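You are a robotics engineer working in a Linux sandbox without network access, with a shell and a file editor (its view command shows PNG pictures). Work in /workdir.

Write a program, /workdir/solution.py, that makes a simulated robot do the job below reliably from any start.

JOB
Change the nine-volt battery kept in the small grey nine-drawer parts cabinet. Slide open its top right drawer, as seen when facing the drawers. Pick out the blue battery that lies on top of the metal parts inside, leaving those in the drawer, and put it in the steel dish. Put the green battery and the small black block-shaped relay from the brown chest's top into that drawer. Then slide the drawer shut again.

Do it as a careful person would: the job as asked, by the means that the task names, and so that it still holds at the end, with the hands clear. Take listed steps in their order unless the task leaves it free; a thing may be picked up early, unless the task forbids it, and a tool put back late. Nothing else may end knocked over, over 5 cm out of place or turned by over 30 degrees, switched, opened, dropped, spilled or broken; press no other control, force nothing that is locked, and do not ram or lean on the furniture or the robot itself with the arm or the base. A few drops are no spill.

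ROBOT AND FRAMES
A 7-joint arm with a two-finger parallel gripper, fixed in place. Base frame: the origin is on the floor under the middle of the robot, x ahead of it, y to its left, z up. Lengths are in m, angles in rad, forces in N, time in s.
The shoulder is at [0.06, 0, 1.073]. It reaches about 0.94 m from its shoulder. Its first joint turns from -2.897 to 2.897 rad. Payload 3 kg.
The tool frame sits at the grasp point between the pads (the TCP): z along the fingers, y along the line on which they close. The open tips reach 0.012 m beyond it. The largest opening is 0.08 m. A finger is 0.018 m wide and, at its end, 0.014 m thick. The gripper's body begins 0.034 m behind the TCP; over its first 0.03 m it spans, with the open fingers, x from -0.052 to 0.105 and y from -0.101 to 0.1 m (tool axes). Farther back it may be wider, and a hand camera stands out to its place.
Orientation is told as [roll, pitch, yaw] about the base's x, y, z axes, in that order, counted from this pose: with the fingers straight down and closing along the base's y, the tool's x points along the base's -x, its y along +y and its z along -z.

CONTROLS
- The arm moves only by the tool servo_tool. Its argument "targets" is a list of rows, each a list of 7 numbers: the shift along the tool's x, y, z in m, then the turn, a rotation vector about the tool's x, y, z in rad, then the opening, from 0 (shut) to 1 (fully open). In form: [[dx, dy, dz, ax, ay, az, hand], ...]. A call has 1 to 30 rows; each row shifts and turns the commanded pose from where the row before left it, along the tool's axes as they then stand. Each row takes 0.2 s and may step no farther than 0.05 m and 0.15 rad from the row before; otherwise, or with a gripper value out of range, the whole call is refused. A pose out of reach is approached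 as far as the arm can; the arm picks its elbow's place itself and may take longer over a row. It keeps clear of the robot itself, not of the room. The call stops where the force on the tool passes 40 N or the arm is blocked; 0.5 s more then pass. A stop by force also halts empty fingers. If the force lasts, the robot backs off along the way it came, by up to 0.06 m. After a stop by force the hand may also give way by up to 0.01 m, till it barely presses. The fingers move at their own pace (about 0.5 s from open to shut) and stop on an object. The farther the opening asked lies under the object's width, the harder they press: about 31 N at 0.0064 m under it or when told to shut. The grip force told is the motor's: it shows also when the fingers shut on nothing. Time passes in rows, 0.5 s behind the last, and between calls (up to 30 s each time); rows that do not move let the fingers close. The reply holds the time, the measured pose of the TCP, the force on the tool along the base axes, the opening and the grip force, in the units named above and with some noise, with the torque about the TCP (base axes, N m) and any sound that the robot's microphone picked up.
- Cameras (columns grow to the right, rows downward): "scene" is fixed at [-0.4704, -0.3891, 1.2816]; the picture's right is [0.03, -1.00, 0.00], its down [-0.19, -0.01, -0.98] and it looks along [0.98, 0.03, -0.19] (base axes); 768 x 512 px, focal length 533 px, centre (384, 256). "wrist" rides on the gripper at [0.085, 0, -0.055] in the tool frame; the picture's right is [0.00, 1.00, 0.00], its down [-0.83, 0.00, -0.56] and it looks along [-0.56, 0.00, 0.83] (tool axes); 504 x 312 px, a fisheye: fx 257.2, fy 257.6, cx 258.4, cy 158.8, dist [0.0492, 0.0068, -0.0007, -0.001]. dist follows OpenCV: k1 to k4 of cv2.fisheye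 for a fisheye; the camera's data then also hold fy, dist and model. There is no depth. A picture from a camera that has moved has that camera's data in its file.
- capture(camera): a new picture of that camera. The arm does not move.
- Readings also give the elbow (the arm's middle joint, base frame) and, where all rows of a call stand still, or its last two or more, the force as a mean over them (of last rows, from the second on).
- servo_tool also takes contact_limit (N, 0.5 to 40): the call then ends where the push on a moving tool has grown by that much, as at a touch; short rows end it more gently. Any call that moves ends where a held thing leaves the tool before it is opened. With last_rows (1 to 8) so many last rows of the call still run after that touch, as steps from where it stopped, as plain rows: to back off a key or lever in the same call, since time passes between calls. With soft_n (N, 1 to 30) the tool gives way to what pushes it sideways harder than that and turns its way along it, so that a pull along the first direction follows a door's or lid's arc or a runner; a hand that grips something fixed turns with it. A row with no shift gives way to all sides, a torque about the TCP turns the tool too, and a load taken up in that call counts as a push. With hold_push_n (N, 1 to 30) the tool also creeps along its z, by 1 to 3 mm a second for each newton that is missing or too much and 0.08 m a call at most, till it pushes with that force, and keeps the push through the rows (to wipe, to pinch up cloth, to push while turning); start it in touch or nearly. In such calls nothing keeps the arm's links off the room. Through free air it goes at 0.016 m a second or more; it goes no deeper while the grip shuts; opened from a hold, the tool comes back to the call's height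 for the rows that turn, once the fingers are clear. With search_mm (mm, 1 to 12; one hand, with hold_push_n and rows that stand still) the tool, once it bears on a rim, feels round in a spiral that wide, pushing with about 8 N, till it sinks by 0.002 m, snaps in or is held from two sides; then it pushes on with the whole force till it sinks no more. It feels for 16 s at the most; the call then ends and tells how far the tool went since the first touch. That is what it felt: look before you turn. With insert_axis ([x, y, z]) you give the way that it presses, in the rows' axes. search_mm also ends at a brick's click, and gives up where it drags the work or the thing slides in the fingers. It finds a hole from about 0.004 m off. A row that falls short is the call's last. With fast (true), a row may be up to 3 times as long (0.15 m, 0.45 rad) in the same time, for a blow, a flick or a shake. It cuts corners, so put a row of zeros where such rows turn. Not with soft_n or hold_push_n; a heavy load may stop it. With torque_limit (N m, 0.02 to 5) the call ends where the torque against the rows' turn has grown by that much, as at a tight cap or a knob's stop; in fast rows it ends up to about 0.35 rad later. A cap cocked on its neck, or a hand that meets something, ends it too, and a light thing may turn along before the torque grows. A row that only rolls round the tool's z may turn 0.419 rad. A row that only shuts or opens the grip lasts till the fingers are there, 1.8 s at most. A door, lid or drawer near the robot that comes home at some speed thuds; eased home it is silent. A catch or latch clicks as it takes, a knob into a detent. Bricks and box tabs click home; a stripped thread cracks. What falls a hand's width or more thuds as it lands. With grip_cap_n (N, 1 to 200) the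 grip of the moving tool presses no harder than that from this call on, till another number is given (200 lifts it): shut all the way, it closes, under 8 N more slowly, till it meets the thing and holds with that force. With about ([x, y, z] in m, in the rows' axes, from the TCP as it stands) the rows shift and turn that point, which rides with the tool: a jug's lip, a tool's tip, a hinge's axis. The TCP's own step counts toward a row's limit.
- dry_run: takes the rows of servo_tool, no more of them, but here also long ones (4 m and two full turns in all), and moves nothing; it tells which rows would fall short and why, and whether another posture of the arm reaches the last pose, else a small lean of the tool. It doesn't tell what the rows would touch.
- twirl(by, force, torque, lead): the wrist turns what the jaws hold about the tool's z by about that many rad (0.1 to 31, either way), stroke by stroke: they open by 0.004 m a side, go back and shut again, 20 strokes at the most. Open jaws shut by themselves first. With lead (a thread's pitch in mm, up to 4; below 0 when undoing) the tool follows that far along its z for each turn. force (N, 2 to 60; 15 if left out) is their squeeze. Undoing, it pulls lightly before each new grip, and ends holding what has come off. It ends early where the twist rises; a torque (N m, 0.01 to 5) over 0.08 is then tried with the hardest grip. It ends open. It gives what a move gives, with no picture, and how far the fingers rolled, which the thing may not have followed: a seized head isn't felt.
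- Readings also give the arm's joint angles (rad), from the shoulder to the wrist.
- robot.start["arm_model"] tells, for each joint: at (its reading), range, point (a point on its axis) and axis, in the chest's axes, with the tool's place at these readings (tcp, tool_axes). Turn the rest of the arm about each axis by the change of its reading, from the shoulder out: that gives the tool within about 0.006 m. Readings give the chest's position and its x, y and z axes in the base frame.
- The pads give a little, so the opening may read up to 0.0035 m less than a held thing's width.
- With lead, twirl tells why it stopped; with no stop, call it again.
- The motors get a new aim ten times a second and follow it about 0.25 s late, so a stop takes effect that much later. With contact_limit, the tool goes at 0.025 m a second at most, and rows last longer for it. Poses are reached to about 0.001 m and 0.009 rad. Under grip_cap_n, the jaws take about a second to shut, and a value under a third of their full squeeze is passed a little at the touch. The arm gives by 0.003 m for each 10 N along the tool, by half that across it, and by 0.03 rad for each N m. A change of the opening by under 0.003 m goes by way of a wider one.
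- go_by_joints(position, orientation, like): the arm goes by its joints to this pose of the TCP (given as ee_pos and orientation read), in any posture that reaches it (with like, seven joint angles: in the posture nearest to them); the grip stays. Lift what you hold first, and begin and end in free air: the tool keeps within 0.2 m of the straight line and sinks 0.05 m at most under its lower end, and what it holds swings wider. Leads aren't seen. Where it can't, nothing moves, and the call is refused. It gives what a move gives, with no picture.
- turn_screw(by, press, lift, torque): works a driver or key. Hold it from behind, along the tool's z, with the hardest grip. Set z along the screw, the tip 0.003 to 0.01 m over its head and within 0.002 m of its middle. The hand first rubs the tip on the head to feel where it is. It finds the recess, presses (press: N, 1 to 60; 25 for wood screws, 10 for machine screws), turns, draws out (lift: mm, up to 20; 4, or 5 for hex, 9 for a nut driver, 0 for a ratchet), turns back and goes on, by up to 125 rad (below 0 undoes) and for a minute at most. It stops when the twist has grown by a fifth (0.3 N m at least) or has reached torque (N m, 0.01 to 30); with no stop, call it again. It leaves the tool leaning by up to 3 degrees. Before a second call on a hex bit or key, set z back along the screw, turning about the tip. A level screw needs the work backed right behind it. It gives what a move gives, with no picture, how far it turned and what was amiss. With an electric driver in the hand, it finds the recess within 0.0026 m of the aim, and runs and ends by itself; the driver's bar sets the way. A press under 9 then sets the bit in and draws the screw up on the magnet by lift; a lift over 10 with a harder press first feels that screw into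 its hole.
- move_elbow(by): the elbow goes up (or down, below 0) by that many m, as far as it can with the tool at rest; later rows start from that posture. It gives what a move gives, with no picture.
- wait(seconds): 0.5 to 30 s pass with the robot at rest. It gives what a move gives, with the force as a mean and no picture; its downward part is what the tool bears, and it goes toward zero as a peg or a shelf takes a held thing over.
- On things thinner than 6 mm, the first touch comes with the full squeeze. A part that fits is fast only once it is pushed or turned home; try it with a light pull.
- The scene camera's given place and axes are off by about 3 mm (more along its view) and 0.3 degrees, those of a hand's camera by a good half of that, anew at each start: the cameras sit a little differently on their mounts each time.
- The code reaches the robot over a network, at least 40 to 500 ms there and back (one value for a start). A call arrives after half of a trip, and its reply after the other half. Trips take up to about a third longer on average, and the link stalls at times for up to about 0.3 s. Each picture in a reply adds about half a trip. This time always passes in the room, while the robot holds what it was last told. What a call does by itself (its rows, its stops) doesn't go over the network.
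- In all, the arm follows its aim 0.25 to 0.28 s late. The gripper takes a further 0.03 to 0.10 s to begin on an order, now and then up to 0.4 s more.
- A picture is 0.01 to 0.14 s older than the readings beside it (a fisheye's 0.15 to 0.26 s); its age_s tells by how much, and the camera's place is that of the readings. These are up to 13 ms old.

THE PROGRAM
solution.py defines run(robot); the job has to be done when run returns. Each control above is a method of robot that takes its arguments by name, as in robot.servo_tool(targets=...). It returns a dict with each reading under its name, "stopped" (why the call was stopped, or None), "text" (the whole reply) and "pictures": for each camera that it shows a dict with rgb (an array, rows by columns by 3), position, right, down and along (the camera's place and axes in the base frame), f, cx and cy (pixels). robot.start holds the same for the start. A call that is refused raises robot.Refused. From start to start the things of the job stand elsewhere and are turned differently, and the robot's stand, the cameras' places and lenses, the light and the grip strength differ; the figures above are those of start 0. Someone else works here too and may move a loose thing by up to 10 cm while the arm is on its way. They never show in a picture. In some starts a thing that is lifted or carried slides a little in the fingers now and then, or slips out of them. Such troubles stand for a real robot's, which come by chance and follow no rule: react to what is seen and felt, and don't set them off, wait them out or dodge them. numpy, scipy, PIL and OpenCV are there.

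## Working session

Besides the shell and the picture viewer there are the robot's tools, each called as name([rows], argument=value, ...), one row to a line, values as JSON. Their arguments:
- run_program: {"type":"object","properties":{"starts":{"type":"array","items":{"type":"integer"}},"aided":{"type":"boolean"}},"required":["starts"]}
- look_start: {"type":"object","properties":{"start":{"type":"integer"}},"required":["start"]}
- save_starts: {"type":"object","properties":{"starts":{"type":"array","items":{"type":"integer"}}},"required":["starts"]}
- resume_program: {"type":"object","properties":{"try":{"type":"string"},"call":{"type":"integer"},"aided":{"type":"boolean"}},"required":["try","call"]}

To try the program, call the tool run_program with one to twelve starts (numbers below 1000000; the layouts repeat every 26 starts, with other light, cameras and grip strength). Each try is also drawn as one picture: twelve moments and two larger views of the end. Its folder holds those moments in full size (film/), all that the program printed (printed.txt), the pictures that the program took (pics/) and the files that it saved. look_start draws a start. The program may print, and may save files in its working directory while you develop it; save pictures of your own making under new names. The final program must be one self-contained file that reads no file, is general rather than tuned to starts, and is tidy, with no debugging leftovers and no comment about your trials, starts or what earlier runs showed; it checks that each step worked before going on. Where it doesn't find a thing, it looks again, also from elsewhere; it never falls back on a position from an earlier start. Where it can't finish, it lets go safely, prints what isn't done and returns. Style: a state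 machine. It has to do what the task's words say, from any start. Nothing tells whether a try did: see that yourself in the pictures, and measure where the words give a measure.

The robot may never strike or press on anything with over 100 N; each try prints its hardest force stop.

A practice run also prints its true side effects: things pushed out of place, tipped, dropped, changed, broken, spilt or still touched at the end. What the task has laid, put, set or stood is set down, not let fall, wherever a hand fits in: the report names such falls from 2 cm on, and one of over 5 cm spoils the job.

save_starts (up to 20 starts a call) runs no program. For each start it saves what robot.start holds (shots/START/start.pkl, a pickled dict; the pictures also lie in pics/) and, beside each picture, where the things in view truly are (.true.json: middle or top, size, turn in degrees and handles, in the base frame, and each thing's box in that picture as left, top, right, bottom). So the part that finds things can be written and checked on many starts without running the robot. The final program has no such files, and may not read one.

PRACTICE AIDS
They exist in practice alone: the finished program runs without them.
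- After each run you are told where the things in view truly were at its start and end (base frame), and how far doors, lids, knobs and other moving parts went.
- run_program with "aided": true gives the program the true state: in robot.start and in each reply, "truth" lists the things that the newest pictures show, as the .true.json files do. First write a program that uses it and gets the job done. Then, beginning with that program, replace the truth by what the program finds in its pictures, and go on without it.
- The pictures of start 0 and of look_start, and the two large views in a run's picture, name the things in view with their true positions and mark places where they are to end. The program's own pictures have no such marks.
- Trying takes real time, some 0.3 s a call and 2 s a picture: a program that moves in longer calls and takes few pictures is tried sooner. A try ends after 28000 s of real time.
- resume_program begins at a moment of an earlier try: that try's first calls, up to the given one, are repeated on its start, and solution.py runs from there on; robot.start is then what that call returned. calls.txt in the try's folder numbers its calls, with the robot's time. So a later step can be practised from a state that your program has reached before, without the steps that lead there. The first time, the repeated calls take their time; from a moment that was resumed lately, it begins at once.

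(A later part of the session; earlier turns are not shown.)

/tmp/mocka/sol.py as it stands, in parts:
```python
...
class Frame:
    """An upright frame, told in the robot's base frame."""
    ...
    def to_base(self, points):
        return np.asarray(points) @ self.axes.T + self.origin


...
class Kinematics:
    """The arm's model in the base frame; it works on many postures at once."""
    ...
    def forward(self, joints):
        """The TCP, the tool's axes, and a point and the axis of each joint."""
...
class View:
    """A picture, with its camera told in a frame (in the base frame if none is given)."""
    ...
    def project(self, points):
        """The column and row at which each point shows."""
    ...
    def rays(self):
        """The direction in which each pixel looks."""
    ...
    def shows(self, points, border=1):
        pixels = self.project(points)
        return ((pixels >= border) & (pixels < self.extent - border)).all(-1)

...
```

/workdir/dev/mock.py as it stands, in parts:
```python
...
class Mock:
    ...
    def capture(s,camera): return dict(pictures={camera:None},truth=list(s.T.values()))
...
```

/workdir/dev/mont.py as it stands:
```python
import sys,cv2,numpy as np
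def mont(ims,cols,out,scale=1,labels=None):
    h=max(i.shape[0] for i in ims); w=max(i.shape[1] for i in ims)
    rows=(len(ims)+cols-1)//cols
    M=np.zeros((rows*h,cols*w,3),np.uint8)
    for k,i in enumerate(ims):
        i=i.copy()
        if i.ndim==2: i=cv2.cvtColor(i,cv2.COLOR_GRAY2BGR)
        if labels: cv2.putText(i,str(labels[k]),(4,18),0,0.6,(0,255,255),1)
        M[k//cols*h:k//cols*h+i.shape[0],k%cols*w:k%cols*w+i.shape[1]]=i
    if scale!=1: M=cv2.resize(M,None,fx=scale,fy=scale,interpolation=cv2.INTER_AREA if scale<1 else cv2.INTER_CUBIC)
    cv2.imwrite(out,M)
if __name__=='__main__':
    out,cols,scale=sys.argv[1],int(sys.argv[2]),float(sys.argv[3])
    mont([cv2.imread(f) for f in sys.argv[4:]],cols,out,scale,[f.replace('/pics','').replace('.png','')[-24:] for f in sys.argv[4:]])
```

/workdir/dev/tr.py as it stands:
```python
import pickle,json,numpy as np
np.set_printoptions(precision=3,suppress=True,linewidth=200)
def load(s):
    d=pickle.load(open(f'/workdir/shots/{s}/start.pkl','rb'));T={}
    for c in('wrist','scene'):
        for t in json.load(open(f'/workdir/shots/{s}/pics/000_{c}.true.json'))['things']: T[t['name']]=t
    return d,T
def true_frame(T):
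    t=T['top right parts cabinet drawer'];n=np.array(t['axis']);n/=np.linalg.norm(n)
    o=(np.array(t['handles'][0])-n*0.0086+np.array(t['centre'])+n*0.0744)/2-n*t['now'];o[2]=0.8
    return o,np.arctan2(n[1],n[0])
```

```bash
cd /workdir; head -40 runs/012_start58/log.txt | cut -c1-300
```

```text
== find_cabinet None  drawer 0.0000
== measure None  drawer 0.0000 Frame(origin=array([0.0762, 0.7332, 0.8   ]), yaw=np.float64(4.731794129999321))
  1 t6.0 16r [ 0.1993 -0.1195  0.4189] [0.  0.3 0. ] F [0.0, 0.0, 0.5] gap 0.0799 q [-0.2 -1.4  0.9  1.9  1.4  1.9 -0.6] 
  2 capture wrist #0
  3 t8.4 8r [ 0.1736 -0.1337  0.4151] [-0.01  0.31  0.02] F [0.7, -0.3, -0.1] gap 0.0799 q [-0.2 -1.4  0.9  1.9  1.4  1.9 -0.6] out of reach, approached as far as the arm can: row 1 (row 1: the arm would meet the robot's body; short by 0.
== recover None  drawer 0.0000
== find_cabinet None  drawer 0.0000
  4 t9.3 1r [ 0.1736 -0.1338  0.415 ] [-0.01  0.31  0.02] F [0.5, 0.3, -0.2] gap 0.0799 q [-0.2 -1.4  0.9  1.9  1.4  1.9 -0.6] mean force: [-0.01, -0.05, 0.16]
  5 capture wrist #1
  6 capture scene #2
== measure None  drawer 0.0000 Frame(origin=array([0.0999, 0.713 , 0.8   ]), yaw=np.float64(4.714139001024436))
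  7 t11.6 2r [ 0.1897 -0.1261  0.4182] [-0.    0.31  0.01] F [-0.1, -0.7, 0.3] gap 0.0799 q [-0.2 -1.5  0.9  2.   1.4  1.9 -0.7] out of reach, approached as far as the arm can: row 1 (row 1: the arm would meet the robot's body; short by 0.
  8 capture wrist #3
  9 t14.1 7r [ 0.1616 -0.1063  0.3792] [-0.    0.35  0.01] F [-0.5, 0.7, 0.5] gap 0.0799 q [-0.2 -1.5  1.   2.   1.4  1.8 -0.7] out of reach, approached as far as the arm can: row 2 (row 2: the arm would meet the robot's body; short by 0.
== recover None  drawer 0.0000
== find_cabinet None  drawer 0.0000
  10 t15.0 1r [ 0.1605 -0.1058  0.3794] [-0.    0.35  0.01] F [-1.0, -0.2, -0.4] gap 0.0799 q [-0.2 -1.5  1.   2.   1.4  1.8 -0.7] mean force: [-0.02, 0.04, -0.04]
  11 capture wrist #4
  12 capture scene #5
== measure None  drawer 0.0000 Frame(origin=array([0.0998, 0.7128, 0.8   ]), yaw=np.float64(4.712297802626635))
  13 t17.4 3r [ 0.1669 -0.1082  0.3838] [-0.    0.34  0.01] F [0.2, 1.1, 1.2] gap 0.0799 q [-0.2 -1.5  1.   2.   1.4  1.8 -0.7] out of reach, approached as far as the arm can: row 1 (row 1: the arm would meet the robot's body; short by 0.
== recover None  drawer 0.0000
== find_cabinet None  drawer 0.0000
  14 t18.3 1r [ 0.1668 -0.108   0.3838] [-0.    0.34  0.01] F [0.5, -0.4, 1.4] gap 0.0799 q [-0.2 -1.5  1.   2.   1.4  1.8 -0.7] mean force: [0.05, -0.09, 0.12]
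  15 capture wrist #6
  16 capture scene #7
== measure None  drawer 0.0000 Frame(origin=array([0.0997, 0.7128, 0.8   ]), yaw=np.float64(4.7145701365559365))
  17 t20.7 3r [ 0.1754 -0.1109  0.3944] [-0.    0.34 -0.01] F [-0.1, 0.1, 0.2] gap 0.0799 q [-0.2 -1.5  0.9  2.   1.4  1.8 -0.7] out of reach, approached as far as the arm can: row 1 (row 1: the arm would meet the robot's body; short by 0.
== recover None  drawer 0.0000
== find_cabinet None  drawer 0.0000
  18 t21.6 1r [ 0.1755 -0.111   0.3944] [-0.    0.34 -0.01] F [-0.3, 0.0, 0.7] gap 0.0799 q [-0.2 -1.5  0.9  2.   1.4  1.8 -0.7] mean force: [-0.14, -0.03, -0.01]
  19 capture wrist #8
  20 capture scene #9
== measure None  drawer 0.0000 Frame(origin=array([0.0996, 0.7126, 0.8   ]), yaw=np.float64(4.713161957064311))
  21 t24.2 3r [ 0.201  -0.1191  0.4168] [0.   0.31 0.01] F [0.8, 0.0, 0.7] gap 0.0799 q [-0.2 -1.5  0.8  2.   1.4  2.  -0.7] 
  22 capture wrist #10
  23 t26.8 6r [ 0.1789 -0.1085  0.3982] [-0.    0.33  0.01] F [-0.5, -0.1, -0.2] gap 0.0799 q [-0.2 -1.5  0.9  2.   1.4  1.9 -0.7] out of reach, approached as far as the arm can: row 2 (row 2: the arm would meet the robot's body; short by 0.
== recover None  drawer 0.0000
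== find_cabinet None  drawer 0.0000
  24 t27.6 1r [ 0.1789 -0.1086  0.3982] [0.   0.34 0.  ] F [-0.3, 1.0, -0.1] gap 0.0799 q [-0.2 -1.5  0.9  2.   1.4  1.9 -0.7] mean force: [0.22, 0.04, -0.24]
```

View /workdir/runs/012_start58/film.png

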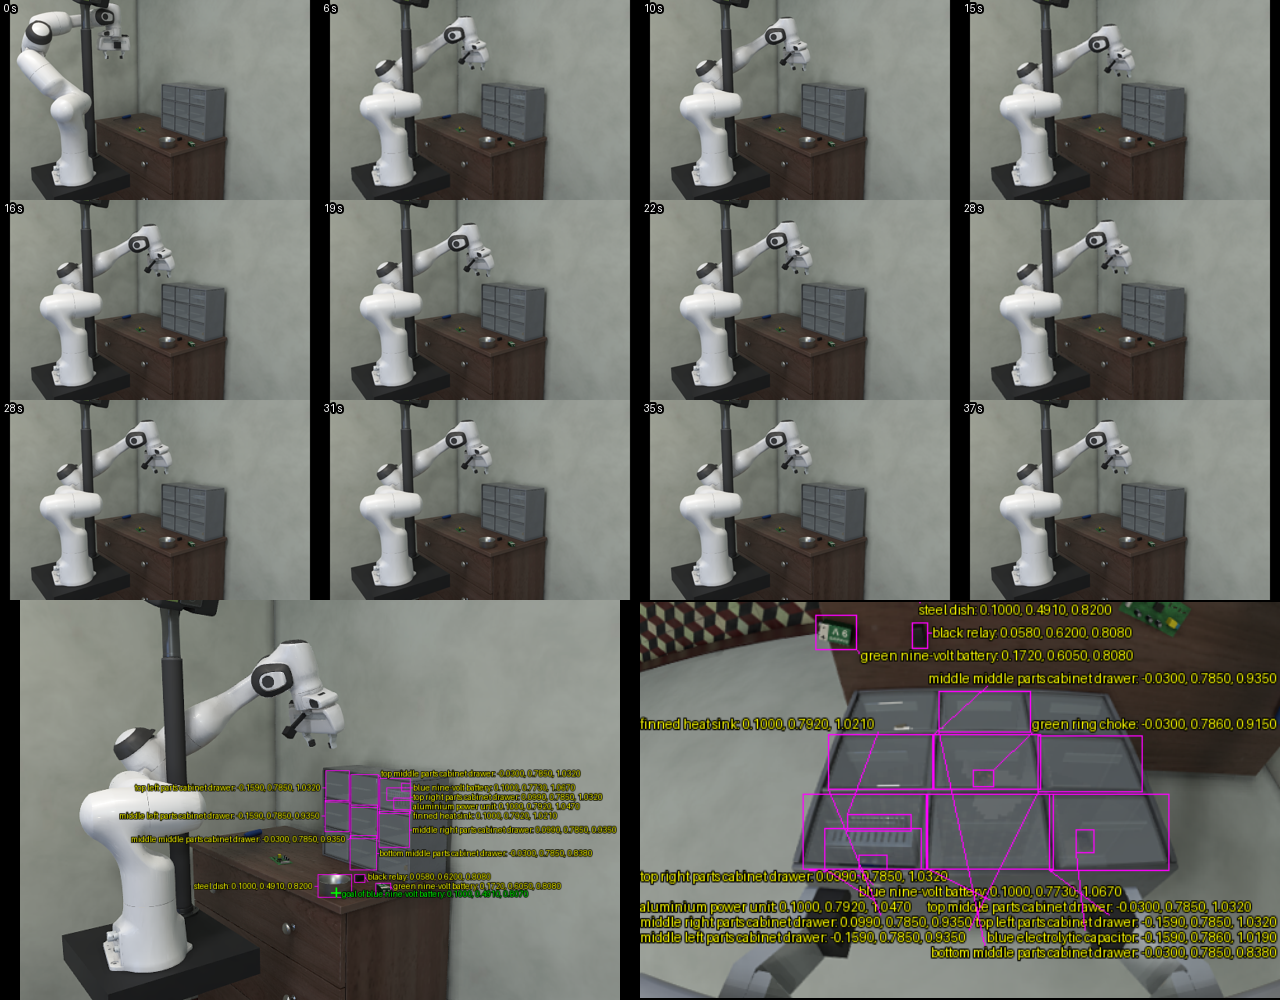

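```bash
cd /workdir && head -8 runs/010_start6/log.txt | cut -c1-200; python3 - <<'E'
import pickle,numpy as np
np.set_printoptions(precision=2,suppress=True,linewidth=200)
for s in range(26):
    d=pickle.load(open(f'shots/{s}/start.pkl','rb'))
    p=d['pictures']['scene']
    print(s,np.array(d['ee_pos']),np.array(d['orientation']),np.array(d['joint angles']),np.array(p['position']))
E
for f in runs/01[12]_*/log.txt; do echo -n "${f:5:11} "; grep -m1 " t[0-9]" $f | sed 's/.* q /q /' | cut -c1-60; done
```

```text
== find_cabinet None  drawer 0.0000
== measure None  drawer 0.0000 Frame(origin=array([0.0468, 0.7591, 0.8   ]), yaw=np.float64(4.754307923953508))
  1 t4.7 16r [ 0.2    -0.1212  0.4194] [ 0.   0.3 -0. ] F [0.2, 0.0, -0.4] gap 0.0801 q [ 1.2 -0.2  0.6  2.   0.1  1.1  0.1] 
  2 capture wrist #0
  3 t8.3 7r [ 0.1193 -0.0502  0.2707] [-0.   0.5  0. ] F [-0.8, -0.8, -0.2] gap 0.0801 q [ 1.1 -0.1  0.5  2.3  0.   0.4 -0. ] 
  4 capture wrist #1
== survey None  drawer 0.0000 Frame(origin=array([0.0995, 0.7095, 0.8   ]), yaw=np.float64(4.7141344751907415))
  5 t10.2 5r [ 0.2138 -0.0388  0.1695] [ 0.    0.13 -0.  ] F [-0.2, -0.3, -0.2] gap 0.0801 q [ 1.1 -0.1  0.5  2.5  0.1  0.6 -0. ] 
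0 [ 0.07 -0.4   1.38] [0. 0. 0.] [-1.43 -0.35 -0.08  1.64 -0.03  1.85 -1.51] [-0.47 -0.39  1.28]
1 [0.21 0.37 1.38] [0. 0. 0.] [ 1.05 -0.36  0.1   1.64  0.04  1.86  1.16] [-0.87  0.35  1.43]
2 [0.51 0.11 1.32] [0. 0. 0.] [ 0.2  -0.24  0.04  1.68  0.01  1.7   0.24] [-0.02 -0.5   1.25]
3 [ 0.24 -0.38  1.35] [0. 0. 0.] [-1.03 -0.35 -0.07  1.72 -0.03  1.77 -1.1 ] [-0.47 -0.32  1.22]
4 [ 0.4  -0.09  1.37] [0. 0. 0.] [-0.05 -0.51 -0.12  1.79 -0.07  1.86 -0.18] [-0.45 -0.25  1.33]
5 [0.22 0.44 1.32] [0. 0. 0.] [ 1.16 -0.24  0.05  1.69  0.01  1.69  1.21] [-0.78  0.5   1.44]
6 [0.26 0.3  1.38] [ 0.  0. -0.] [ 0.77 -0.47  0.13  1.72  0.06  1.89  0.9 ] [ 1.06 -0.18  1.38]
7 [ 0.39 -0.32  1.35] [0. 0. 0.] [-0.02 -0.26 -0.6   1.56 -0.15  1.8  -0.65] [-0.48 -0.39  1.26]
8 [0.41 0.26 1.32] [0. 0. 0.] [ 0.53 -0.33  0.07  1.76  0.02  1.71  0.61] [-0.64  0.53  1.22]
9 [0.48 0.15 1.34] [0. 0. 0.] [ 0.26 -0.28  0.07  1.67  0.02  1.74  0.33] [ 0.44 -0.43  1.23]
10 [0.33 0.18 1.35] [0. 0. 0.] [ 0.32 -0.61  0.15  1.91  0.09  1.84  0.47] [-0.49  0.29  1.36]
11 [0.43 0.23 1.31] [0. 0. 0.] [ 0.49 -0.35  0.05  1.82  0.02  1.66  0.54] [-0.43  0.54  1.27]
12 [0.49 0.07 1.34] [0. 0. 0.] [ 0.08 -0.3   0.06  1.7   0.02  1.75  0.14] [ 0.48 -0.45  1.24]
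13 [0.08 0.42 1.31] [0. 0. 0.] [ 1.16 -0.4   0.26  1.84  0.1   1.69  1.42] [ 0.5  -0.35  1.22]
14 [0.45 0.13 1.32] [0. 0. 0.] [ 0.25 -0.41  0.05  1.87  0.02  1.69  0.3 ] [-0.08 -0.67  1.51]
15 [0.18 0.47 1.32] [0. 0. 0.] [ 1.27 -0.19  0.04  1.65  0.01  1.69  1.31] [-0.33  0.54  1.46]
16 [0.11 0.47 1.31] [0. 0. 0.] [ 1.21 -0.23  0.22  1.7   0.05  1.67  1.42] [0.7  0.05 1.22]
17 [0.1  0.36 1.35] [0. 0. 0.] [ 1.29 -0.5   0.11  1.84  0.05  1.8   1.41] [-0.56  0.61  1.27]
18 [0.01 0.49 1.33] [0. 0. 0.] [ 1.13 -0.17  0.48  1.57  0.08  1.72  1.61] [0.54 0.03 1.36]
19 [-0.17 -0.47  1.33] [0. 0. 0.] [-2.   -0.06 -0.02  1.47 -0.    1.73 -2.02] [-0.56 -0.19  1.38]
20 [0.47 0.12 1.35] [0. 0. 0.] [ 0.21 -0.31  0.06  1.69  0.02  1.76  0.27] [ 0.41 -0.76  1.3 ]
21 [0.37 0.09 1.4 ] [0. 0. 0.] [ 0.04 -0.54  0.14  1.72  0.08  1.96  0.18] [ 0.06 -0.56  1.36]
22 [0.28 0.35 1.38] [0. 0. 0.] [ 0.92 -0.3   0.07  1.57  0.02  1.87  0.99] [-0.35  0.6   1.29]
23 [ 0.39 -0.21  1.32] [0. 0. 0.] [-0.43 -0.48 -0.09  1.92 -0.04  1.7  -0.52] [-0.2  -0.83  1.29]
24 [0.38 0.07 1.33] [0. 0. 0.] [ 0.01 -0.64  0.11  2.    0.07  1.78  0.12] [-0.11 -0.49  1.29]
25 [-0.19 -0.33  1.35] [-0.  0.  0.] [-2.07 -0.35 -0.11  1.71 -0.04  1.78 -2.18] [ 0.72 -0.08  1.44]
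011_start33 q [-1.1 -0.3 -0.2  2.1  0.1  1.1 -0.5] 
011_start38 q [ 1.2 -0.2 -0.1  2.  -0.1  1.1  0.3] 
011_start41 q [ 0.6 -0.5  0.2  2.2  0.1  1.1  0.1] 
011_start42 q [ 1.3 -0.3  0.2  2.1  0.1  1.  -0.1] 
011_start45 q [-1.3 -0.   0.1  1.8 -0.1  1.1  0.4] 
011_start46 q [ 0.4 -0.4  0.4  2.1  0.2  1.1 -0.1] 
011_start47 q [ 0.3 -0.2 -0.3  2.  -0.1  1.   0.1] 
011_start49 q [ 0.4 -0.2 -0.3  2.  -0.1  1.   0.1] 
011_start50 q [ 0.  -0.5 -0.2  2.3 -0.   1.1 -0.2] 
011_start51 q [-1.1 -0.1 -0.3  1.9 -0.1  1.1  0.3] 
012_start52 q [-0.7 -0.4 -0.3  2.2 -0.1  1.1 -0.2] 
012_start53 q [ 0.7 -0.1  0.8  1.8 -0.2  1.2  0.8] 
012_start54 q [-0.2 -0.3  0.1  2.1  0.1  1.1 -0.1] 
012_start55 q [-1.  -0.4 -0.   2.2  0.1  1.1 -0.3] 
012_start56 q [-1.7 -0.4  0.5  2.2  0.4  1.1 -0.5] 
012_start57 q [ 1.   0.   0.4  1.8 -0.2  1.1  0.6] 
012_start58 q [-0.2 -1.4  0.9  1.9  1.4  1.9 -0.6] 
012_start59 q [-1.  -0.3 -0.2  2.1  0.1  1.1 -0.5] 
012_start60 q [ 1.5 -0.7  0.   2.4 -0.2  1.2  0.7] 
012_start61 q [ 0.3 -0.5  0.3  2.2  0.2  1.1 -0.2] 
012_start62 q [ 0.7 -0.3  0.6  2.  -0.   1.1  0.5] 
012_start63 q [ 0.6 -0.3  0.7  2.   0.   1.1  0.5] 
```

View /workdir/runs/012_start58/film/00_0s.png

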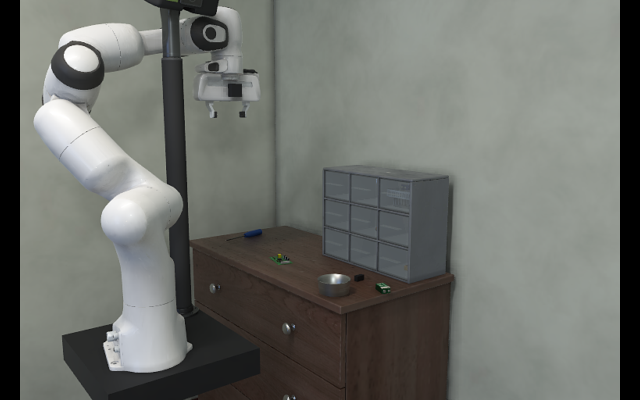

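save_starts(starts=[58,32])

```text
shots/58: start.pkl, pics/000_scene.true.json, pics/000_wrist.true.json
shots/32: start.pkl, pics/000_scene.true.json, pics/000_wrist.true.json
```

```bash
cd /workdir && python3 - <<'E'
import pickle,numpy as np
np.set_printoptions(precision=3,suppress=True,linewidth=200)
for s in (6,32,58):
    d=pickle.load(open(f'shots/{s}/start.pkl','rb'))
    p=d['pictures']['scene']
    print(s,np.array(d['ee_pos']),np.array(d['orientation']),np.array(d['joint angles']),np.array(p['position']),d['elbow'])
print(d['text']); print(d.keys()); print(d['arm_model']['range'])
E
```

```text
6 [0.264 0.296 1.384] [ 0.     0.    -0.002] [ 0.768 -0.468  0.127  1.716  0.059  1.89   0.901] [ 1.057 -0.177  1.377] [0.0015, -0.0407, 1.3954]
32 [0.198 0.317 1.312] [0. 0. 0.] [ 0.97  -0.604  0.12   2.019  0.068  1.723  1.08 ] [ 0.604 -0.06   1.232] [-0.0103, -0.0885, 1.3818]
58 [-0.21   0.353  1.279] [0. 0. 0.] [ 0.829 -0.749  0.895  1.854  0.574  1.777  1.702] [ 1.198 -0.416  1.29 ] [-0.1049, -0.0864, 1.3384]
clock: 0.0
ee_pos: [-0.2102, 0.3528, 1.2791]
orientation: [0.0, 0.0, 0.0]
wrist_force: [-1.2, -0.6, 0.0]
torque: [0.0, -0.01, 0.0]
finger_gap: 0.0799
gripper_force: 0.1
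joint angles: [0.829, -0.749, 0.895, 1.854, 0.574, 1.777, 1.702]
elbow: [-0.1049, -0.0864, 1.3384]
chest position: [-0.0001, -0.0002, 1.0729]
chest axes: [[1.0, 0.0, 0.0], [0.0, 1.0, 0.0], [0.0, 0.0, 1.0]]
dict_keys(['stopped', 'text', 'clock', 'ee_pos', 'orientation', 'wrist_force', 'torque', 'finger_gap', 'gripper_force', 'joint angles', 'elbow', 'chest position', 'chest axes', 'pictures', 'arm_model'])
[[-2.86234, 2.86234], [-1.72788, 1.72788], [-2.86234, 2.86234], [0.10472, 3.03687], [-2.86234, 2.86234], [-0.57596, 3.12414], [-3.64774, 2.07694]]
```

save_starts(starts=[100,101,102,103,104,105,106,107,108,109,110,111,112,113,114,115,116,117,118,119])

```text
shots/100: start.pkl, pics/000_scene.true.json, pics/000_wrist.true.json
shots/101: start.pkl, pics/000_scene.true.json, pics/000_wrist.true.json
shots/102: start.pkl, pics/000_scene.true.json, pics/000_wrist.true.json
shots/103: start.pkl, pics/000_scene.true.json, pics/000_wrist.true.json
shots/104: start.pkl, pics/000_scene.true.json, pics/000_wrist.true.json
shots/105: start.pkl, pics/000_scene.true.json, pics/000_wrist.true.json
shots/106: start.pkl, pics/000_scene.true.json, pics/000_wrist.true.json
shots/107: start.pkl, pics/000_scene.true.json, pics/000_wrist.true.json
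shots/108: start.pkl, pics/000_scene.true.json, pics/000_wrist.true.json
shots/109: start.pkl, pics/000_scene.true.json, pics/000_wrist.true.json
shots/110: start.pkl, pics/000_scene.true.json, pics/000_wrist.true.json
shots/111: start.pkl, pics/000_scene.true.json, pics/000_wrist.true.json
shots/112: start.pkl, pics/000_scene.true.json, pics/000_wrist.true.json
shots/113: start.pkl, pics/000_scene.true.json, pics/000_wrist.true.json
shots/114: start.pkl, pics/000_scene.true.json, pics/000_wrist.true.json
shots/115: start.pkl, pics/000_scene.true.json, pics/000_wrist.true.json
shots/116: start.pkl, pics/000_scene.true.json, pics/000_wrist.true.json
shots/117: start.pkl, pics/000_scene.true.json, pics/000_wrist.true.json
shots/118: start.pkl, pics/000_scene.true.json, pics/000_wrist.true.json
shots/119: start.pkl, pics/000_scene.true.json, pics/000_wrist.true.json
```

save_starts(starts=[120,121,122,123,124,125,126,127,128,129,136,162,188,214,149,175,201,155,181,207])

```text
shots/120: start.pkl, pics/000_scene.true.json, pics/000_wrist.true.json
shots/121: start.pkl, pics/000_scene.true.json, pics/000_wrist.true.json
shots/122: start.pkl, pics/000_scene.true.json, pics/000_wrist.true.json
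shots/123: start.pkl, pics/000_scene.true.json, pics/000_wrist.true.json
shots/124: start.pkl, pics/000_scene.true.json, pics/000_wrist.true.json
shots/125: start.pkl, pics/000_scene.true.json, pics/000_wrist.true.json
shots/126: start.pkl, pics/000_scene.true.json, pics/000_wrist.true.json
shots/127: start.pkl, pics/000_scene.true.json, pics/000_wrist.true.json
shots/128: start.pkl, pics/000_scene.true.json, pics/000_wrist.true.json
shots/129: start.pkl, pics/000_scene.true.json, pics/000_wrist.true.json
shots/136: start.pkl, pics/000_scene.true.json, pics/000_wrist.true.json
shots/162: start.pkl, pics/000_scene.true.json, pics/000_wrist.true.json
shots/188: start.pkl, pics/000_scene.true.json, pics/000_wrist.true.json
shots/214: start.pkl, pics/000_scene.true.json, pics/000_wrist.true.json
shots/149: start.pkl, pics/000_scene.true.json, pics/000_wrist.true.json
shots/175: start.pkl, pics/000_scene.true.json, pics/000_wrist.true.json
shots/201: start.pkl, pics/000_scene.true.json, pics/000_wrist.true.json
shots/155: start.pkl, pics/000_scene.true.json, pics/000_wrist.true.json
shots/181: start.pkl, pics/000_scene.true.json, pics/000_wrist.true.json
shots/207: start.pkl, pics/000_scene.true.json, pics/000_wrist.true.json
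```

View /workdir/shots/58/pics/000_scene.png

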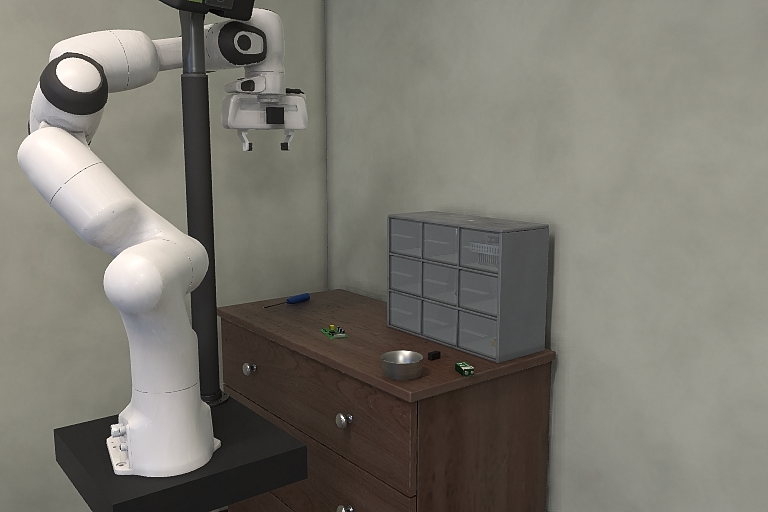

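```bash
cd /workdir/dev && cat > mast.py <<'E'
from lib import *
np.set_printoptions(precision=2,suppress=True,linewidth=200)
d=pickle.load(open('/workdir/shots/58/start.pkl','rb'));v=View(d['pictures']['scene']);r=v.rays()
for c,w in((196,100),(208,380),(210,402),(192,15)): print(v.eye,r[w,c].round(4).tolist(), [ (v.eye+r[w,c]*t).round(3).tolist() for t in (1.3,1.4,1.5)])
S=sorted(int(x) for x in os.listdir('/workdir/shots'))
for s in sorted(S,key=lambda s:(s%26,s)):
    d=pickle.load(open(f'/workdir/shots/{s}/start.pkl','rb'));p=np.array(d['ee_pos']);F=Frame(*true_frame(load(s%26)[1]))
    az=np.degrees(np.arctan2(p[1],p[0]-.06));c=F.to_base((0.2,-.12,0));ca=np.degrees(np.arctan2(c[1],c[0]-.06))
    q=np.array(d['joint angles'])
    if abs(az)>85 or abs(az-ca)>50 or abs(q[2])>.5: print(s%26,s,p,'az %.0f cab %.0f'%(az,ca),q)
print(len(S))
E
python3 mast.py | head -50
```

```text
[ 1.2  -0.42  1.29] [-0.9173, 0.3943, 0.0559] [[0.006, 0.096, 1.363], [-0.086, 0.136, 1.369], [-0.178, 0.175, 1.374]]
[ 1.2  -0.42  1.29] [-0.8704, 0.3747, -0.3193] [[0.067, 0.071, 0.875], [-0.021, 0.108, 0.844], [-0.108, 0.146, 0.812]]
[ 1.2  -0.42  1.29] [-0.8608, 0.3721, -0.3471] [[0.079, 0.067, 0.839], [-0.007, 0.105, 0.805], [-0.093, 0.142, 0.77]]
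[ 1.2  -0.42  1.29] [-0.9066, 0.3891, 0.1635] [[0.02, 0.089, 1.503], [-0.071, 0.128, 1.519], [-0.162, 0.167, 1.536]]
0 0 [ 0.07 -0.4   1.38] az -88 cab -60 [-1.43 -0.35 -0.08  1.64 -0.03  1.85 -1.51]
0 104 [-0.02 -0.45  1.31] az -100 cab -60 [-1.69 -0.28 -0.05  1.76 -0.01  1.66 -1.74]
1 105 [0.07 0.37 1.3 ] az 88 cab 83 [ 1.19 -0.56  0.23  1.99  0.12  1.69  1.4 ]
3 107 [-0.03 -0.41  1.38] az -102 cab -60 [-1.68 -0.31 -0.07  1.59 -0.02  1.86 -1.76]
6 58 [-0.21  0.35  1.28] az 127 cab 99 [ 0.83 -0.75  0.9   1.85  0.57  1.78  1.7 ]
6 136 [-0.09  0.4   1.28] az 110 cab 99 [ 1.85 -0.39  0.06  1.94  0.02  1.59  1.9 ]
6 162 [0.05 0.41 1.33] az 92 cab 99 [ 1.34 -0.4   0.2   1.81  0.08  1.73  1.53]
6 188 [0.03 0.48 1.38] az 93 cab 99 [ 1.39 -0.1   0.22  1.37  0.02  1.86  1.61]
7 7 [ 0.39 -0.32  1.35] az -44 cab -70 [-0.02 -0.26 -0.6   1.56 -0.15  1.8  -0.65]
7 111 [ 0.09 -0.38  1.36] az -86 cab -70 [-1.35 -0.45 -0.1   1.78 -0.05  1.81 -1.45]
10 114 [0.08 0.48 1.36] az 87 cab 74 [ 1.13 -0.15  0.33  1.48  0.05  1.81  1.48]
11 115 [-0.04  0.45  1.28] az 102 cab 74 [ 1.44 -0.3   0.28  1.85  0.08  1.58  1.71]
13 13 [0.08 0.42 1.31] az 87 cab 57 [ 1.16 -0.4   0.26  1.84  0.1   1.69  1.42]
18 18 [0.01 0.49 1.33] az 96 cab 88 [ 1.13 -0.17  0.48  1.57  0.08  1.72  1.61]
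18 122 [-0.21  0.35  1.28] az 127 cab 88 [ 0.83 -0.74  0.89  1.85  0.57  1.77  1.7 ]
19 19 [-0.17 -0.47  1.33] az -116 cab -69 [-2.   -0.06 -0.02  1.47 -0.    1.73 -2.02]
19 123 [-0.24 -0.42  1.33] az -125 cab -69 [-2.12 -0.06 -0.06  1.46 -0.01  1.74 -2.18]
19 149 [ 0.02 -0.39  1.38] az -96 cab -69 [-1.55 -0.37 -0.09  1.66 -0.03  1.85 -1.65]
19 175 [-0.13 -0.39  1.39] az -115 cab -69 [-1.91 -0.24 -0.08  1.49 -0.02  1.89 -2.  ]
19 201 [-0.17 -0.33  1.33] az -125 cab -69 [-2.08 -0.4  -0.07  1.81 -0.03  1.73 -2.15]
25 25 [-0.19 -0.33  1.35] az -127 cab -79 [-2.07 -0.35 -0.11  1.71 -0.04  1.78 -2.18]
25 155 [-0.06 -0.39  1.34] az -107 cab -79 [-1.77 -0.4  -0.07  1.78 -0.03  1.76 -1.85]
25 207 [ 0.37 -0.37  1.31] az -50 cab -79 [-0.09 -0.24 -0.66  1.66 -0.15  1.67 -0.74]
68
```

```bash
cd /workdir/dev && cat > mast2.py <<'E'
from lib import *
S=sorted(int(x) for x in os.listdir('/workdir/shots'));ims=[];seen=[]
for s in S:
    d=pickle.load(open(f'/workdir/shots/{s}/start.pkl','rb'));v=View(d['pictures']['scene'])
    if v.shows(np.array([-.06,.125,1.15]),30):
        a=np.degrees(np.arctan2(v.eye[1]-.125,v.eye[0]+.06));print(s,round(a),end='; ')
        if all(abs(a-b)>25 for b in seen) and len(ims)<4:
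            seen.append(a);im=np.array(d['pictures']['scene']['rgb'])[...,::-1].copy()
            for z in np.arange(.8,1.6,.1):
                cv2.circle(im,tuple(v.project(np.array([-.06,.125,z])).round().astype(int).tolist()),3,(0,0,255),-1)
            cv2.putText(im,str(s),(5,25),0,.8,(0,255,255),2);ims.append(im)
while len(ims)<4: ims.append(ims[0]*0)
cv2.imwrite('m1.png',np.vstack([np.hstack(ims[:2]),np.hstack(ims[2:])]))
E
python3 mast2.py | head
```

```text
1 164; 5 152; 6 -15; 10 159; 16 -6; 17 136; 32 -16; 58 -23; 100 -44; 110 -2; 112 153; 115 169; 116 -59; 117 -56; 120 -43; 121 138; 126 -52; 136 4; 162 -28; 188 -8; 214 -15; 
```

View /workdir/dev/m1.png

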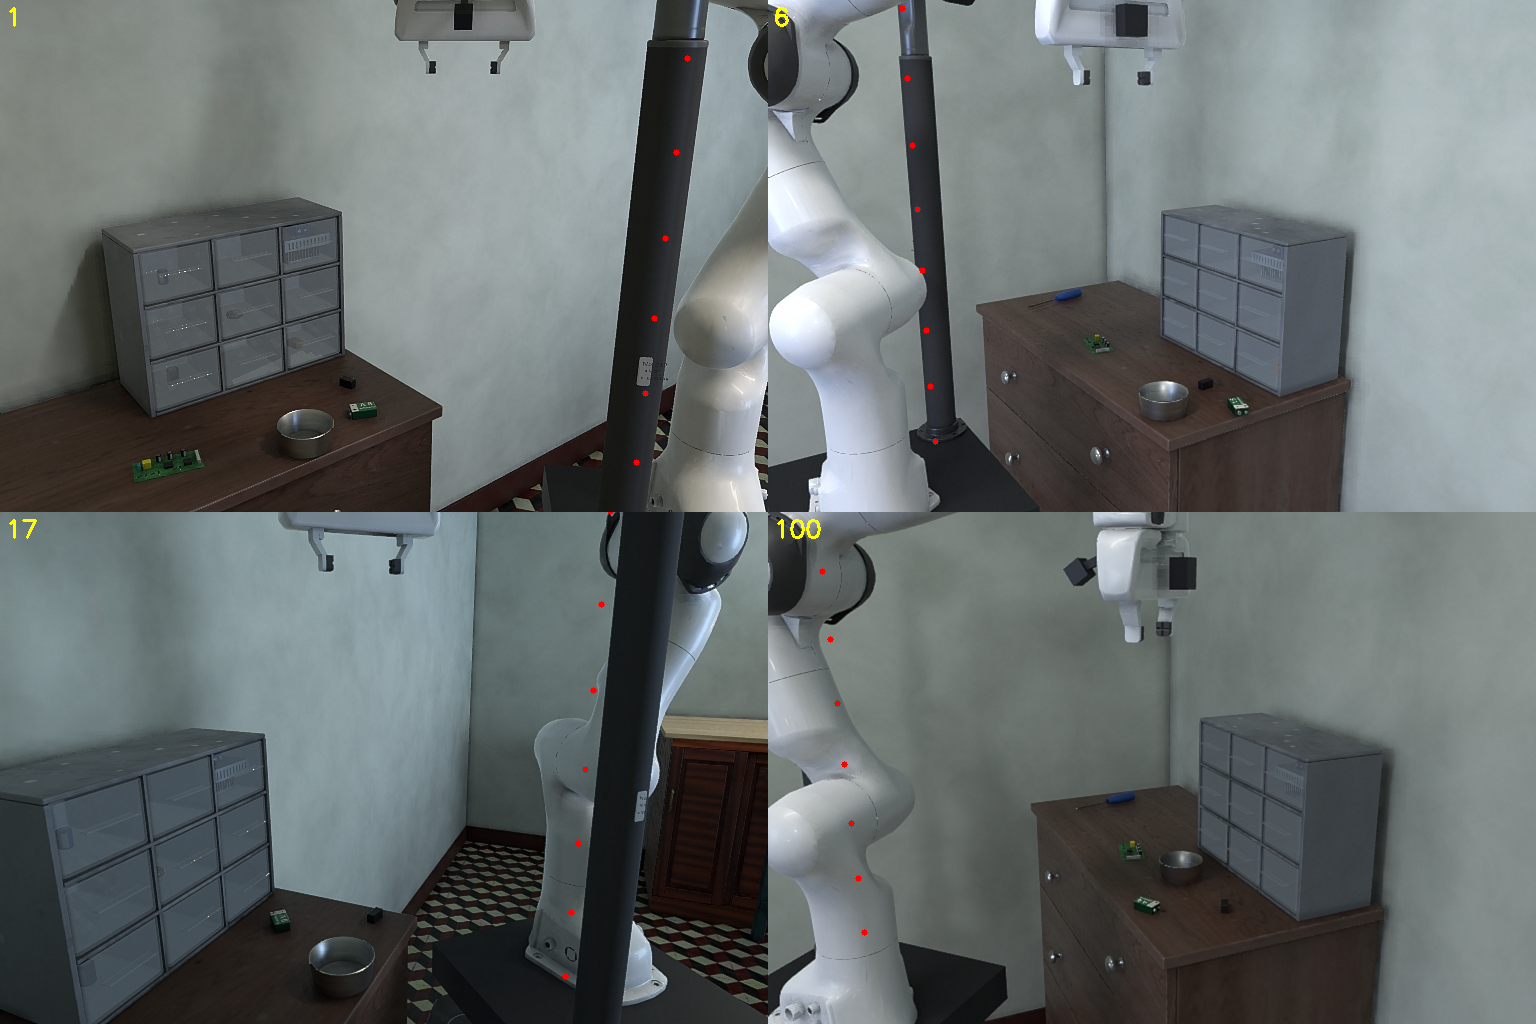

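```bash
cd /workdir/dev && cat > mast3.py <<'E'
from lib import *
np.set_printoptions(precision=3,suppress=True,linewidth=200)
A=[];b=[]
for s,w,c in((1,237,657),(6,209,157),(17,258,630),(58,100,196)):
    d=pickle.load(open(f'/workdir/shots/{s}/start.pkl','rb'));v=View(d['pictures']['scene']);r=v.rays()[w,c][:2];r/=np.linalg.norm(r)
    n=np.array([-r[1],r[0]]);A.append(n);b.append(n@v.eye[:2])
x=np.linalg.lstsq(np.array(A),np.array(b),rcond=None)[0];print(x,np.array(A)@x-b)
for s in (58,136,115):
    d=pickle.load(open(f'/workdir/shots/{s}/start.pkl','rb'));K=Kinematics(d)
    print(s,K.forward(K.rest[None])[2][0].round(3).tolist())
print(K.forward(np.array([[-0.2,-1.4,0.9,1.9,1.4,1.9,-0.6]]))[2][0].round(3).tolist())
E
python3 mast3.py | head -20; python3 - <<'E'
import cv2,numpy as np,glob
a=cv2.imread('/workdir/shots/122/pics/000_scene.png');b=cv2.imread('/workdir/shots/136/pics/000_scene.png')
cv2.imwrite('/workdir/dev/m1.png',np.hstack([a,b]))
E
```

```text
[-0.163  0.165] [0.004 0.001 0.001 0.003]
58 [[0.06, -0.0, 1.073], [0.06, -0.0, 1.073], [-0.086, -0.159, 1.304], [-0.108, -0.087, 1.339], [-0.199, 0.265, 1.486], [-0.199, 0.265, 1.486], [-0.21, 0.353, 1.379]]
136 [[0.06, 0.0, 1.073], [0.06, 0.0, 1.073], [0.093, -0.115, 1.365], [0.068, -0.043, 1.397], [-0.058, 0.318, 1.486], [-0.058, 0.318, 1.486], [-0.086, 0.401, 1.379]]
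115 [[0.06, 0.0, 1.073], [0.06, 0.0, 1.073], [0.048, -0.093, 1.375], [0.035, -0.015, 1.398], [-0.026, 0.363, 1.486], [-0.026, 0.363, 1.486], [-0.038, 0.45, 1.379]]
[[0.06, 0.0, 1.073], [0.06, 0.0, 1.073], [-0.245, 0.062, 1.127], [-0.224, 0.124, 1.177], [-0.078, 0.406, 1.408], [-0.078, 0.406, 1.408], [-0.034, 0.509, 1.327]]
```

View /workdir/dev/m1.png

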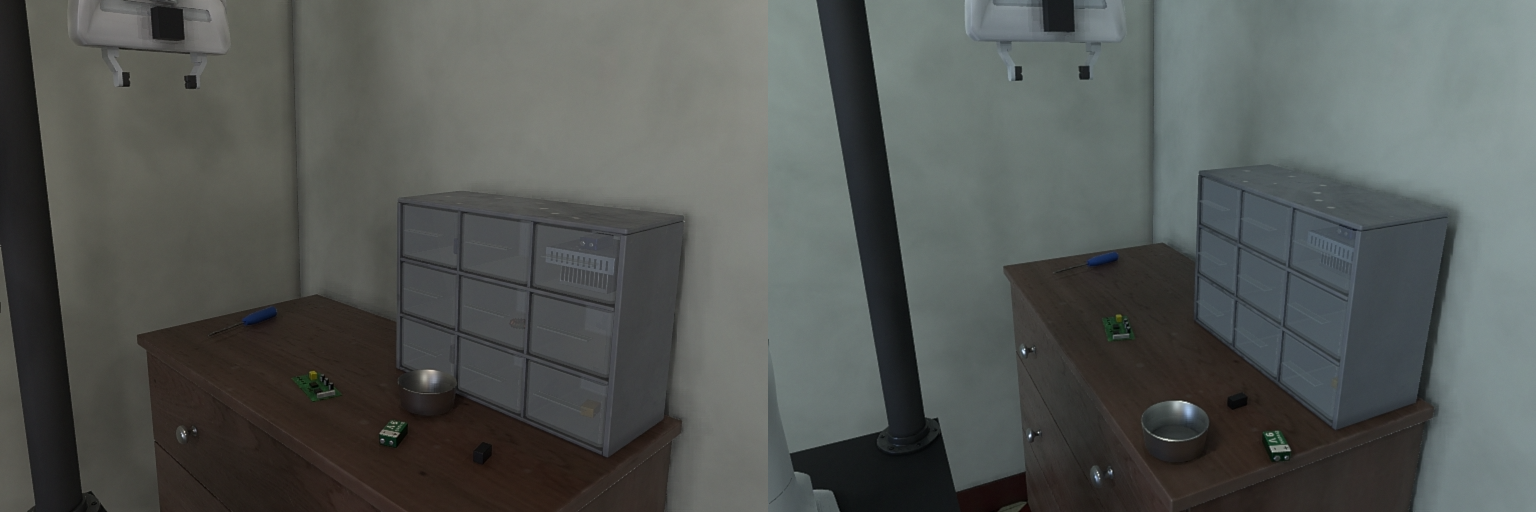

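save_starts(starts=[240,266,292,318,344,370,148,174,200,226,252,278,304,131,157,183,135,161,147,173])

```text
shots/240: start.pkl, pics/000_scene.true.json, pics/000_wrist.true.json
shots/266: start.pkl, pics/000_scene.true.json, pics/000_wrist.true.json
shots/292: start.pkl, pics/000_scene.true.json, pics/000_wrist.true.json
shots/318: start.pkl, pics/000_scene.true.json, pics/000_wrist.true.json
shots/344: start.pkl, pics/000_scene.true.json, pics/000_wrist.true.json
shots/370: start.pkl, pics/000_scene.true.json, pics/000_wrist.true.json
shots/148: start.pkl, pics/000_scene.true.json, pics/000_wrist.true.json
shots/174: start.pkl, pics/000_scene.true.json, pics/000_wrist.true.json
shots/200: start.pkl, pics/000_scene.true.json, pics/000_wrist.true.json
shots/226: start.pkl, pics/000_scene.true.json, pics/000_wrist.true.json
shots/252: start.pkl, pics/000_scene.true.json, pics/000_wrist.true.json
shots/278: start.pkl, pics/000_scene.true.json, pics/000_wrist.true.json
shots/304: start.pkl, pics/000_scene.true.json, pics/000_wrist.true.json
shots/131: start.pkl, pics/000_scene.true.json, pics/000_wrist.true.json
shots/157: start.pkl, pics/000_scene.true.json, pics/000_wrist.true.json
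shots/183: start.pkl, pics/000_scene.true.json, pics/000_wrist.true.json
shots/135: start.pkl, pics/000_scene.true.json, pics/000_wrist.true.json
shots/161: start.pkl, pics/000_scene.true.json, pics/000_wrist.true.json
shots/147: start.pkl, pics/000_scene.true.json, pics/000_wrist.true.json
shots/173: start.pkl, pics/000_scene.true.json, pics/000_wrist.true.json
```

```bash
cd /workdir/dev && python3 mast.py | tail -n +5 | grep -E "^(1|5|6|17|18) " | head -40
cat > /workdir/solution.py <<'E'
import numpy as np
from scipy.spatial.transform import Rotation
E
sed -n '/^def turn(/,/^def pose(/p' ../src/10_geometry.py | head -n -1 >> /workdir/solution.py
sed -n '/^class Kinematics/,$p' ../src/10_geometry.py >> /workdir/solution.py
cat >> /workdir/solution.py <<'E'

def run(robot):
    K=Kinematics(robot.start);q=np.array(robot.start['joint angles'])
    W=[q+[.5,0,0,0,0,0,0],[2.3,-1.2,0,1.85,0,2.0,1.2],[1.2,-1.2,0,1.85,0,2.0,1.2],[1.2,-.35,0,1.75,0,1.74,1.2]]
    for w in W:
        p,R,_,_=K.forward(np.array([w],float))
        try:
            o=robot.go_by_joints(position=p[0].tolist(),orientation=Rotation.from_matrix(R[0]*[-1,1,-1]).as_euler('xyz').tolist(),like=list(map(float,w)))
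            print(p[0].round(3),' | '.join(l for l in o['text'].split('\n') if not l.startswith(('chest','torque','grip','finger')))[:400])
        except robot.Refused as e: print('REFUSED',p[0].round(3),str(e)[:300])
        robot.capture(camera='scene')
E
```

```text
1 105 [0.07 0.37 1.3 ] az 88 cab 83 [ 1.19 -0.56  0.23  1.99  0.12  1.69  1.4 ]
1 157 [-0.1   0.53  1.28] az 106 cab 83 [ 0.1  -0.33  1.5   1.5   0.33  1.66  1.62]
5 161 [-0.08  0.4   1.28] az 110 cab 76 [ 1.81 -0.39  0.08  1.94  0.03  1.59  1.89]
6 58 [-0.21  0.35  1.28] az 127 cab 99 [ 0.83 -0.75  0.9   1.85  0.57  1.78  1.7 ]
6 136 [-0.09  0.4   1.28] az 110 cab 99 [ 1.85 -0.39  0.06  1.94  0.02  1.59  1.9 ]
6 162 [0.05 0.41 1.33] az 92 cab 99 [ 1.34 -0.4   0.2   1.81  0.08  1.73  1.53]
6 188 [0.03 0.48 1.38] az 93 cab 99 [ 1.39 -0.1   0.22  1.37  0.02  1.86  1.61]
6 240 [-0.13  0.37  1.28] az 117 cab 99 [ 0.74 -0.77  0.82  1.92  0.55  1.77  1.52]
6 318 [0.06 0.43 1.38] az 90 cab 99 [ 1.16 -0.29  0.32  1.55  0.09  1.86  1.49]
6 344 [-0.16  0.38  1.28] az 120 cab 99 [ 0.99 -0.58  0.78  1.89  0.4   1.68  1.73]
17 147 [-0.09  0.55  1.28] az 106 cab 90 [-0.02 -0.35  1.59  1.45  0.35  1.67  1.61]
17 173 [0.03 0.48 1.38] az 94 cab 90 [ 1.11 -0.13  0.46  1.39  0.06  1.87  1.59]
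18 18 [0.01 0.49 1.33] az 96 cab 88 [ 1.13 -0.17  0.48  1.57  0.08  1.72  1.61]
18 122 [-0.21  0.35  1.28] az 127 cab 88 [ 0.83 -0.74  0.89  1.85  0.57  1.77  1.7 ]
18 174 [-0.01  0.49  1.28] az 99 cab 88 [ 1.02 -0.23  0.6   1.75  0.14  1.59  1.64]
18 200 [-0.2   0.52  1.28] az 116 cab 88 [ 2.05  0.12 -0.02  1.39  0.    1.64  2.03]
18 278 [0.04 0.41 1.4 ] az 93 cab 88 [ 1.89 -0.3  -0.2   1.53 -0.06  1.91  1.68]
18 304 [-0.15  0.54  1.28] az 111 cab 88 [ 2.13  0.09 -0.2   1.43  0.02  1.63  1.93]
```

run_program(starts=[58], aided=true)

```text
start 58: the program ran to its end; ended at 13 s after 8 calls; force stops 0; side effects: none; picture: runs/017_start58/film.png
truly, at the start (base frame, m): top right parts cabinet drawer middle [0.099, 0.785, 1.032], slid to 0.0 (shut 0.0, open 0.125); blue nine-volt battery middle [0.1, 0.773, 1.067], turned -90.0 degrees; steel dish middle [0.1, 0.491, 0.82], turned 28.0 degrees; green nine-volt battery middle [0.172, 0.605, 0.808], turned -20.0 degrees; black relay middle [0.058, 0.62, 0.808], turned 92.0 degrees
truly, at the end (base frame, m): top right parts cabinet drawer middle [0.099, 0.785, 1.032], slid to 0.0 (shut 0.0, open 0.125); blue nine-volt battery middle [0.1, 0.773, 1.067], turned -90.0 degrees; steel dish middle [0.1, 0.491, 0.82], turned 28.0 degrees; green nine-volt battery middle [0.172, 0.605, 0.808], turned -20.0 degrees; top right parts cabinet drawer inside top [0.099, 0.786, 1.006], turned 0.0 degrees; black relay middle [0.058, 0.62, 0.808], turned 92.0 degrees
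truly, parts that move: top right parts cabinet drawer slides from 0 (shut) to 125 (open) mm: 0 at the start, 0 to 0 on the way, 0 at the end
[-0.346  0.18   1.279] clock: 1.6 | ee_pos: [-0.3462, 0.1798, 1.2784] | orientation: [0.001, -0.002, 0.503] | wrist_force: [0.0, 0.2, 0.4] | joint angles: [1.321, -0.759, 0.897, 1.855, 0.581, 1.78, 1.693] | elbow: [-0.0472, -0.1574, 1.3383]
[0.008 0.057 1.479] clock: 7.7 | ee_pos: [0.0086, 0.0577, 1.4792] | orientation: [0.461, -0.171, 1.059] | wrist_force: [-0.2, 0.6, -0.1] | joint angles: [1.019, -1.129, -0.093, 1.775, 0.532, 2.293, 0.272] | elbow: [-0.0659, -0.2178, 1.2842]
[0.088 0.072 1.479] clock: 10.1 | ee_pos: [0.0883, 0.0717, 1.479] | orientation: [0.466, -0.169, -0.044] | wrist_force: [-0.5, 0.2, 0.0] | joint angles: [1.127, -1.201, -0.007, 1.85, 0.035, 2.0, 1.15] | elbow: [-0.0534, -0.2388, 1.2642]
[0.213 0.393 1.338] clock: 12.7 | ee_pos: [0.2126, 0.393, 1.3377] | orientation: [0.0, -0.004, 0.0] | wrist_force: [-0.8, 0.0, -0.5] | joint angles: [1.138, -0.351, 0.049, 1.751, 0.014, 1.742, 1.185] | elbow: [0.0448, -0.0264, 1.3973]
```

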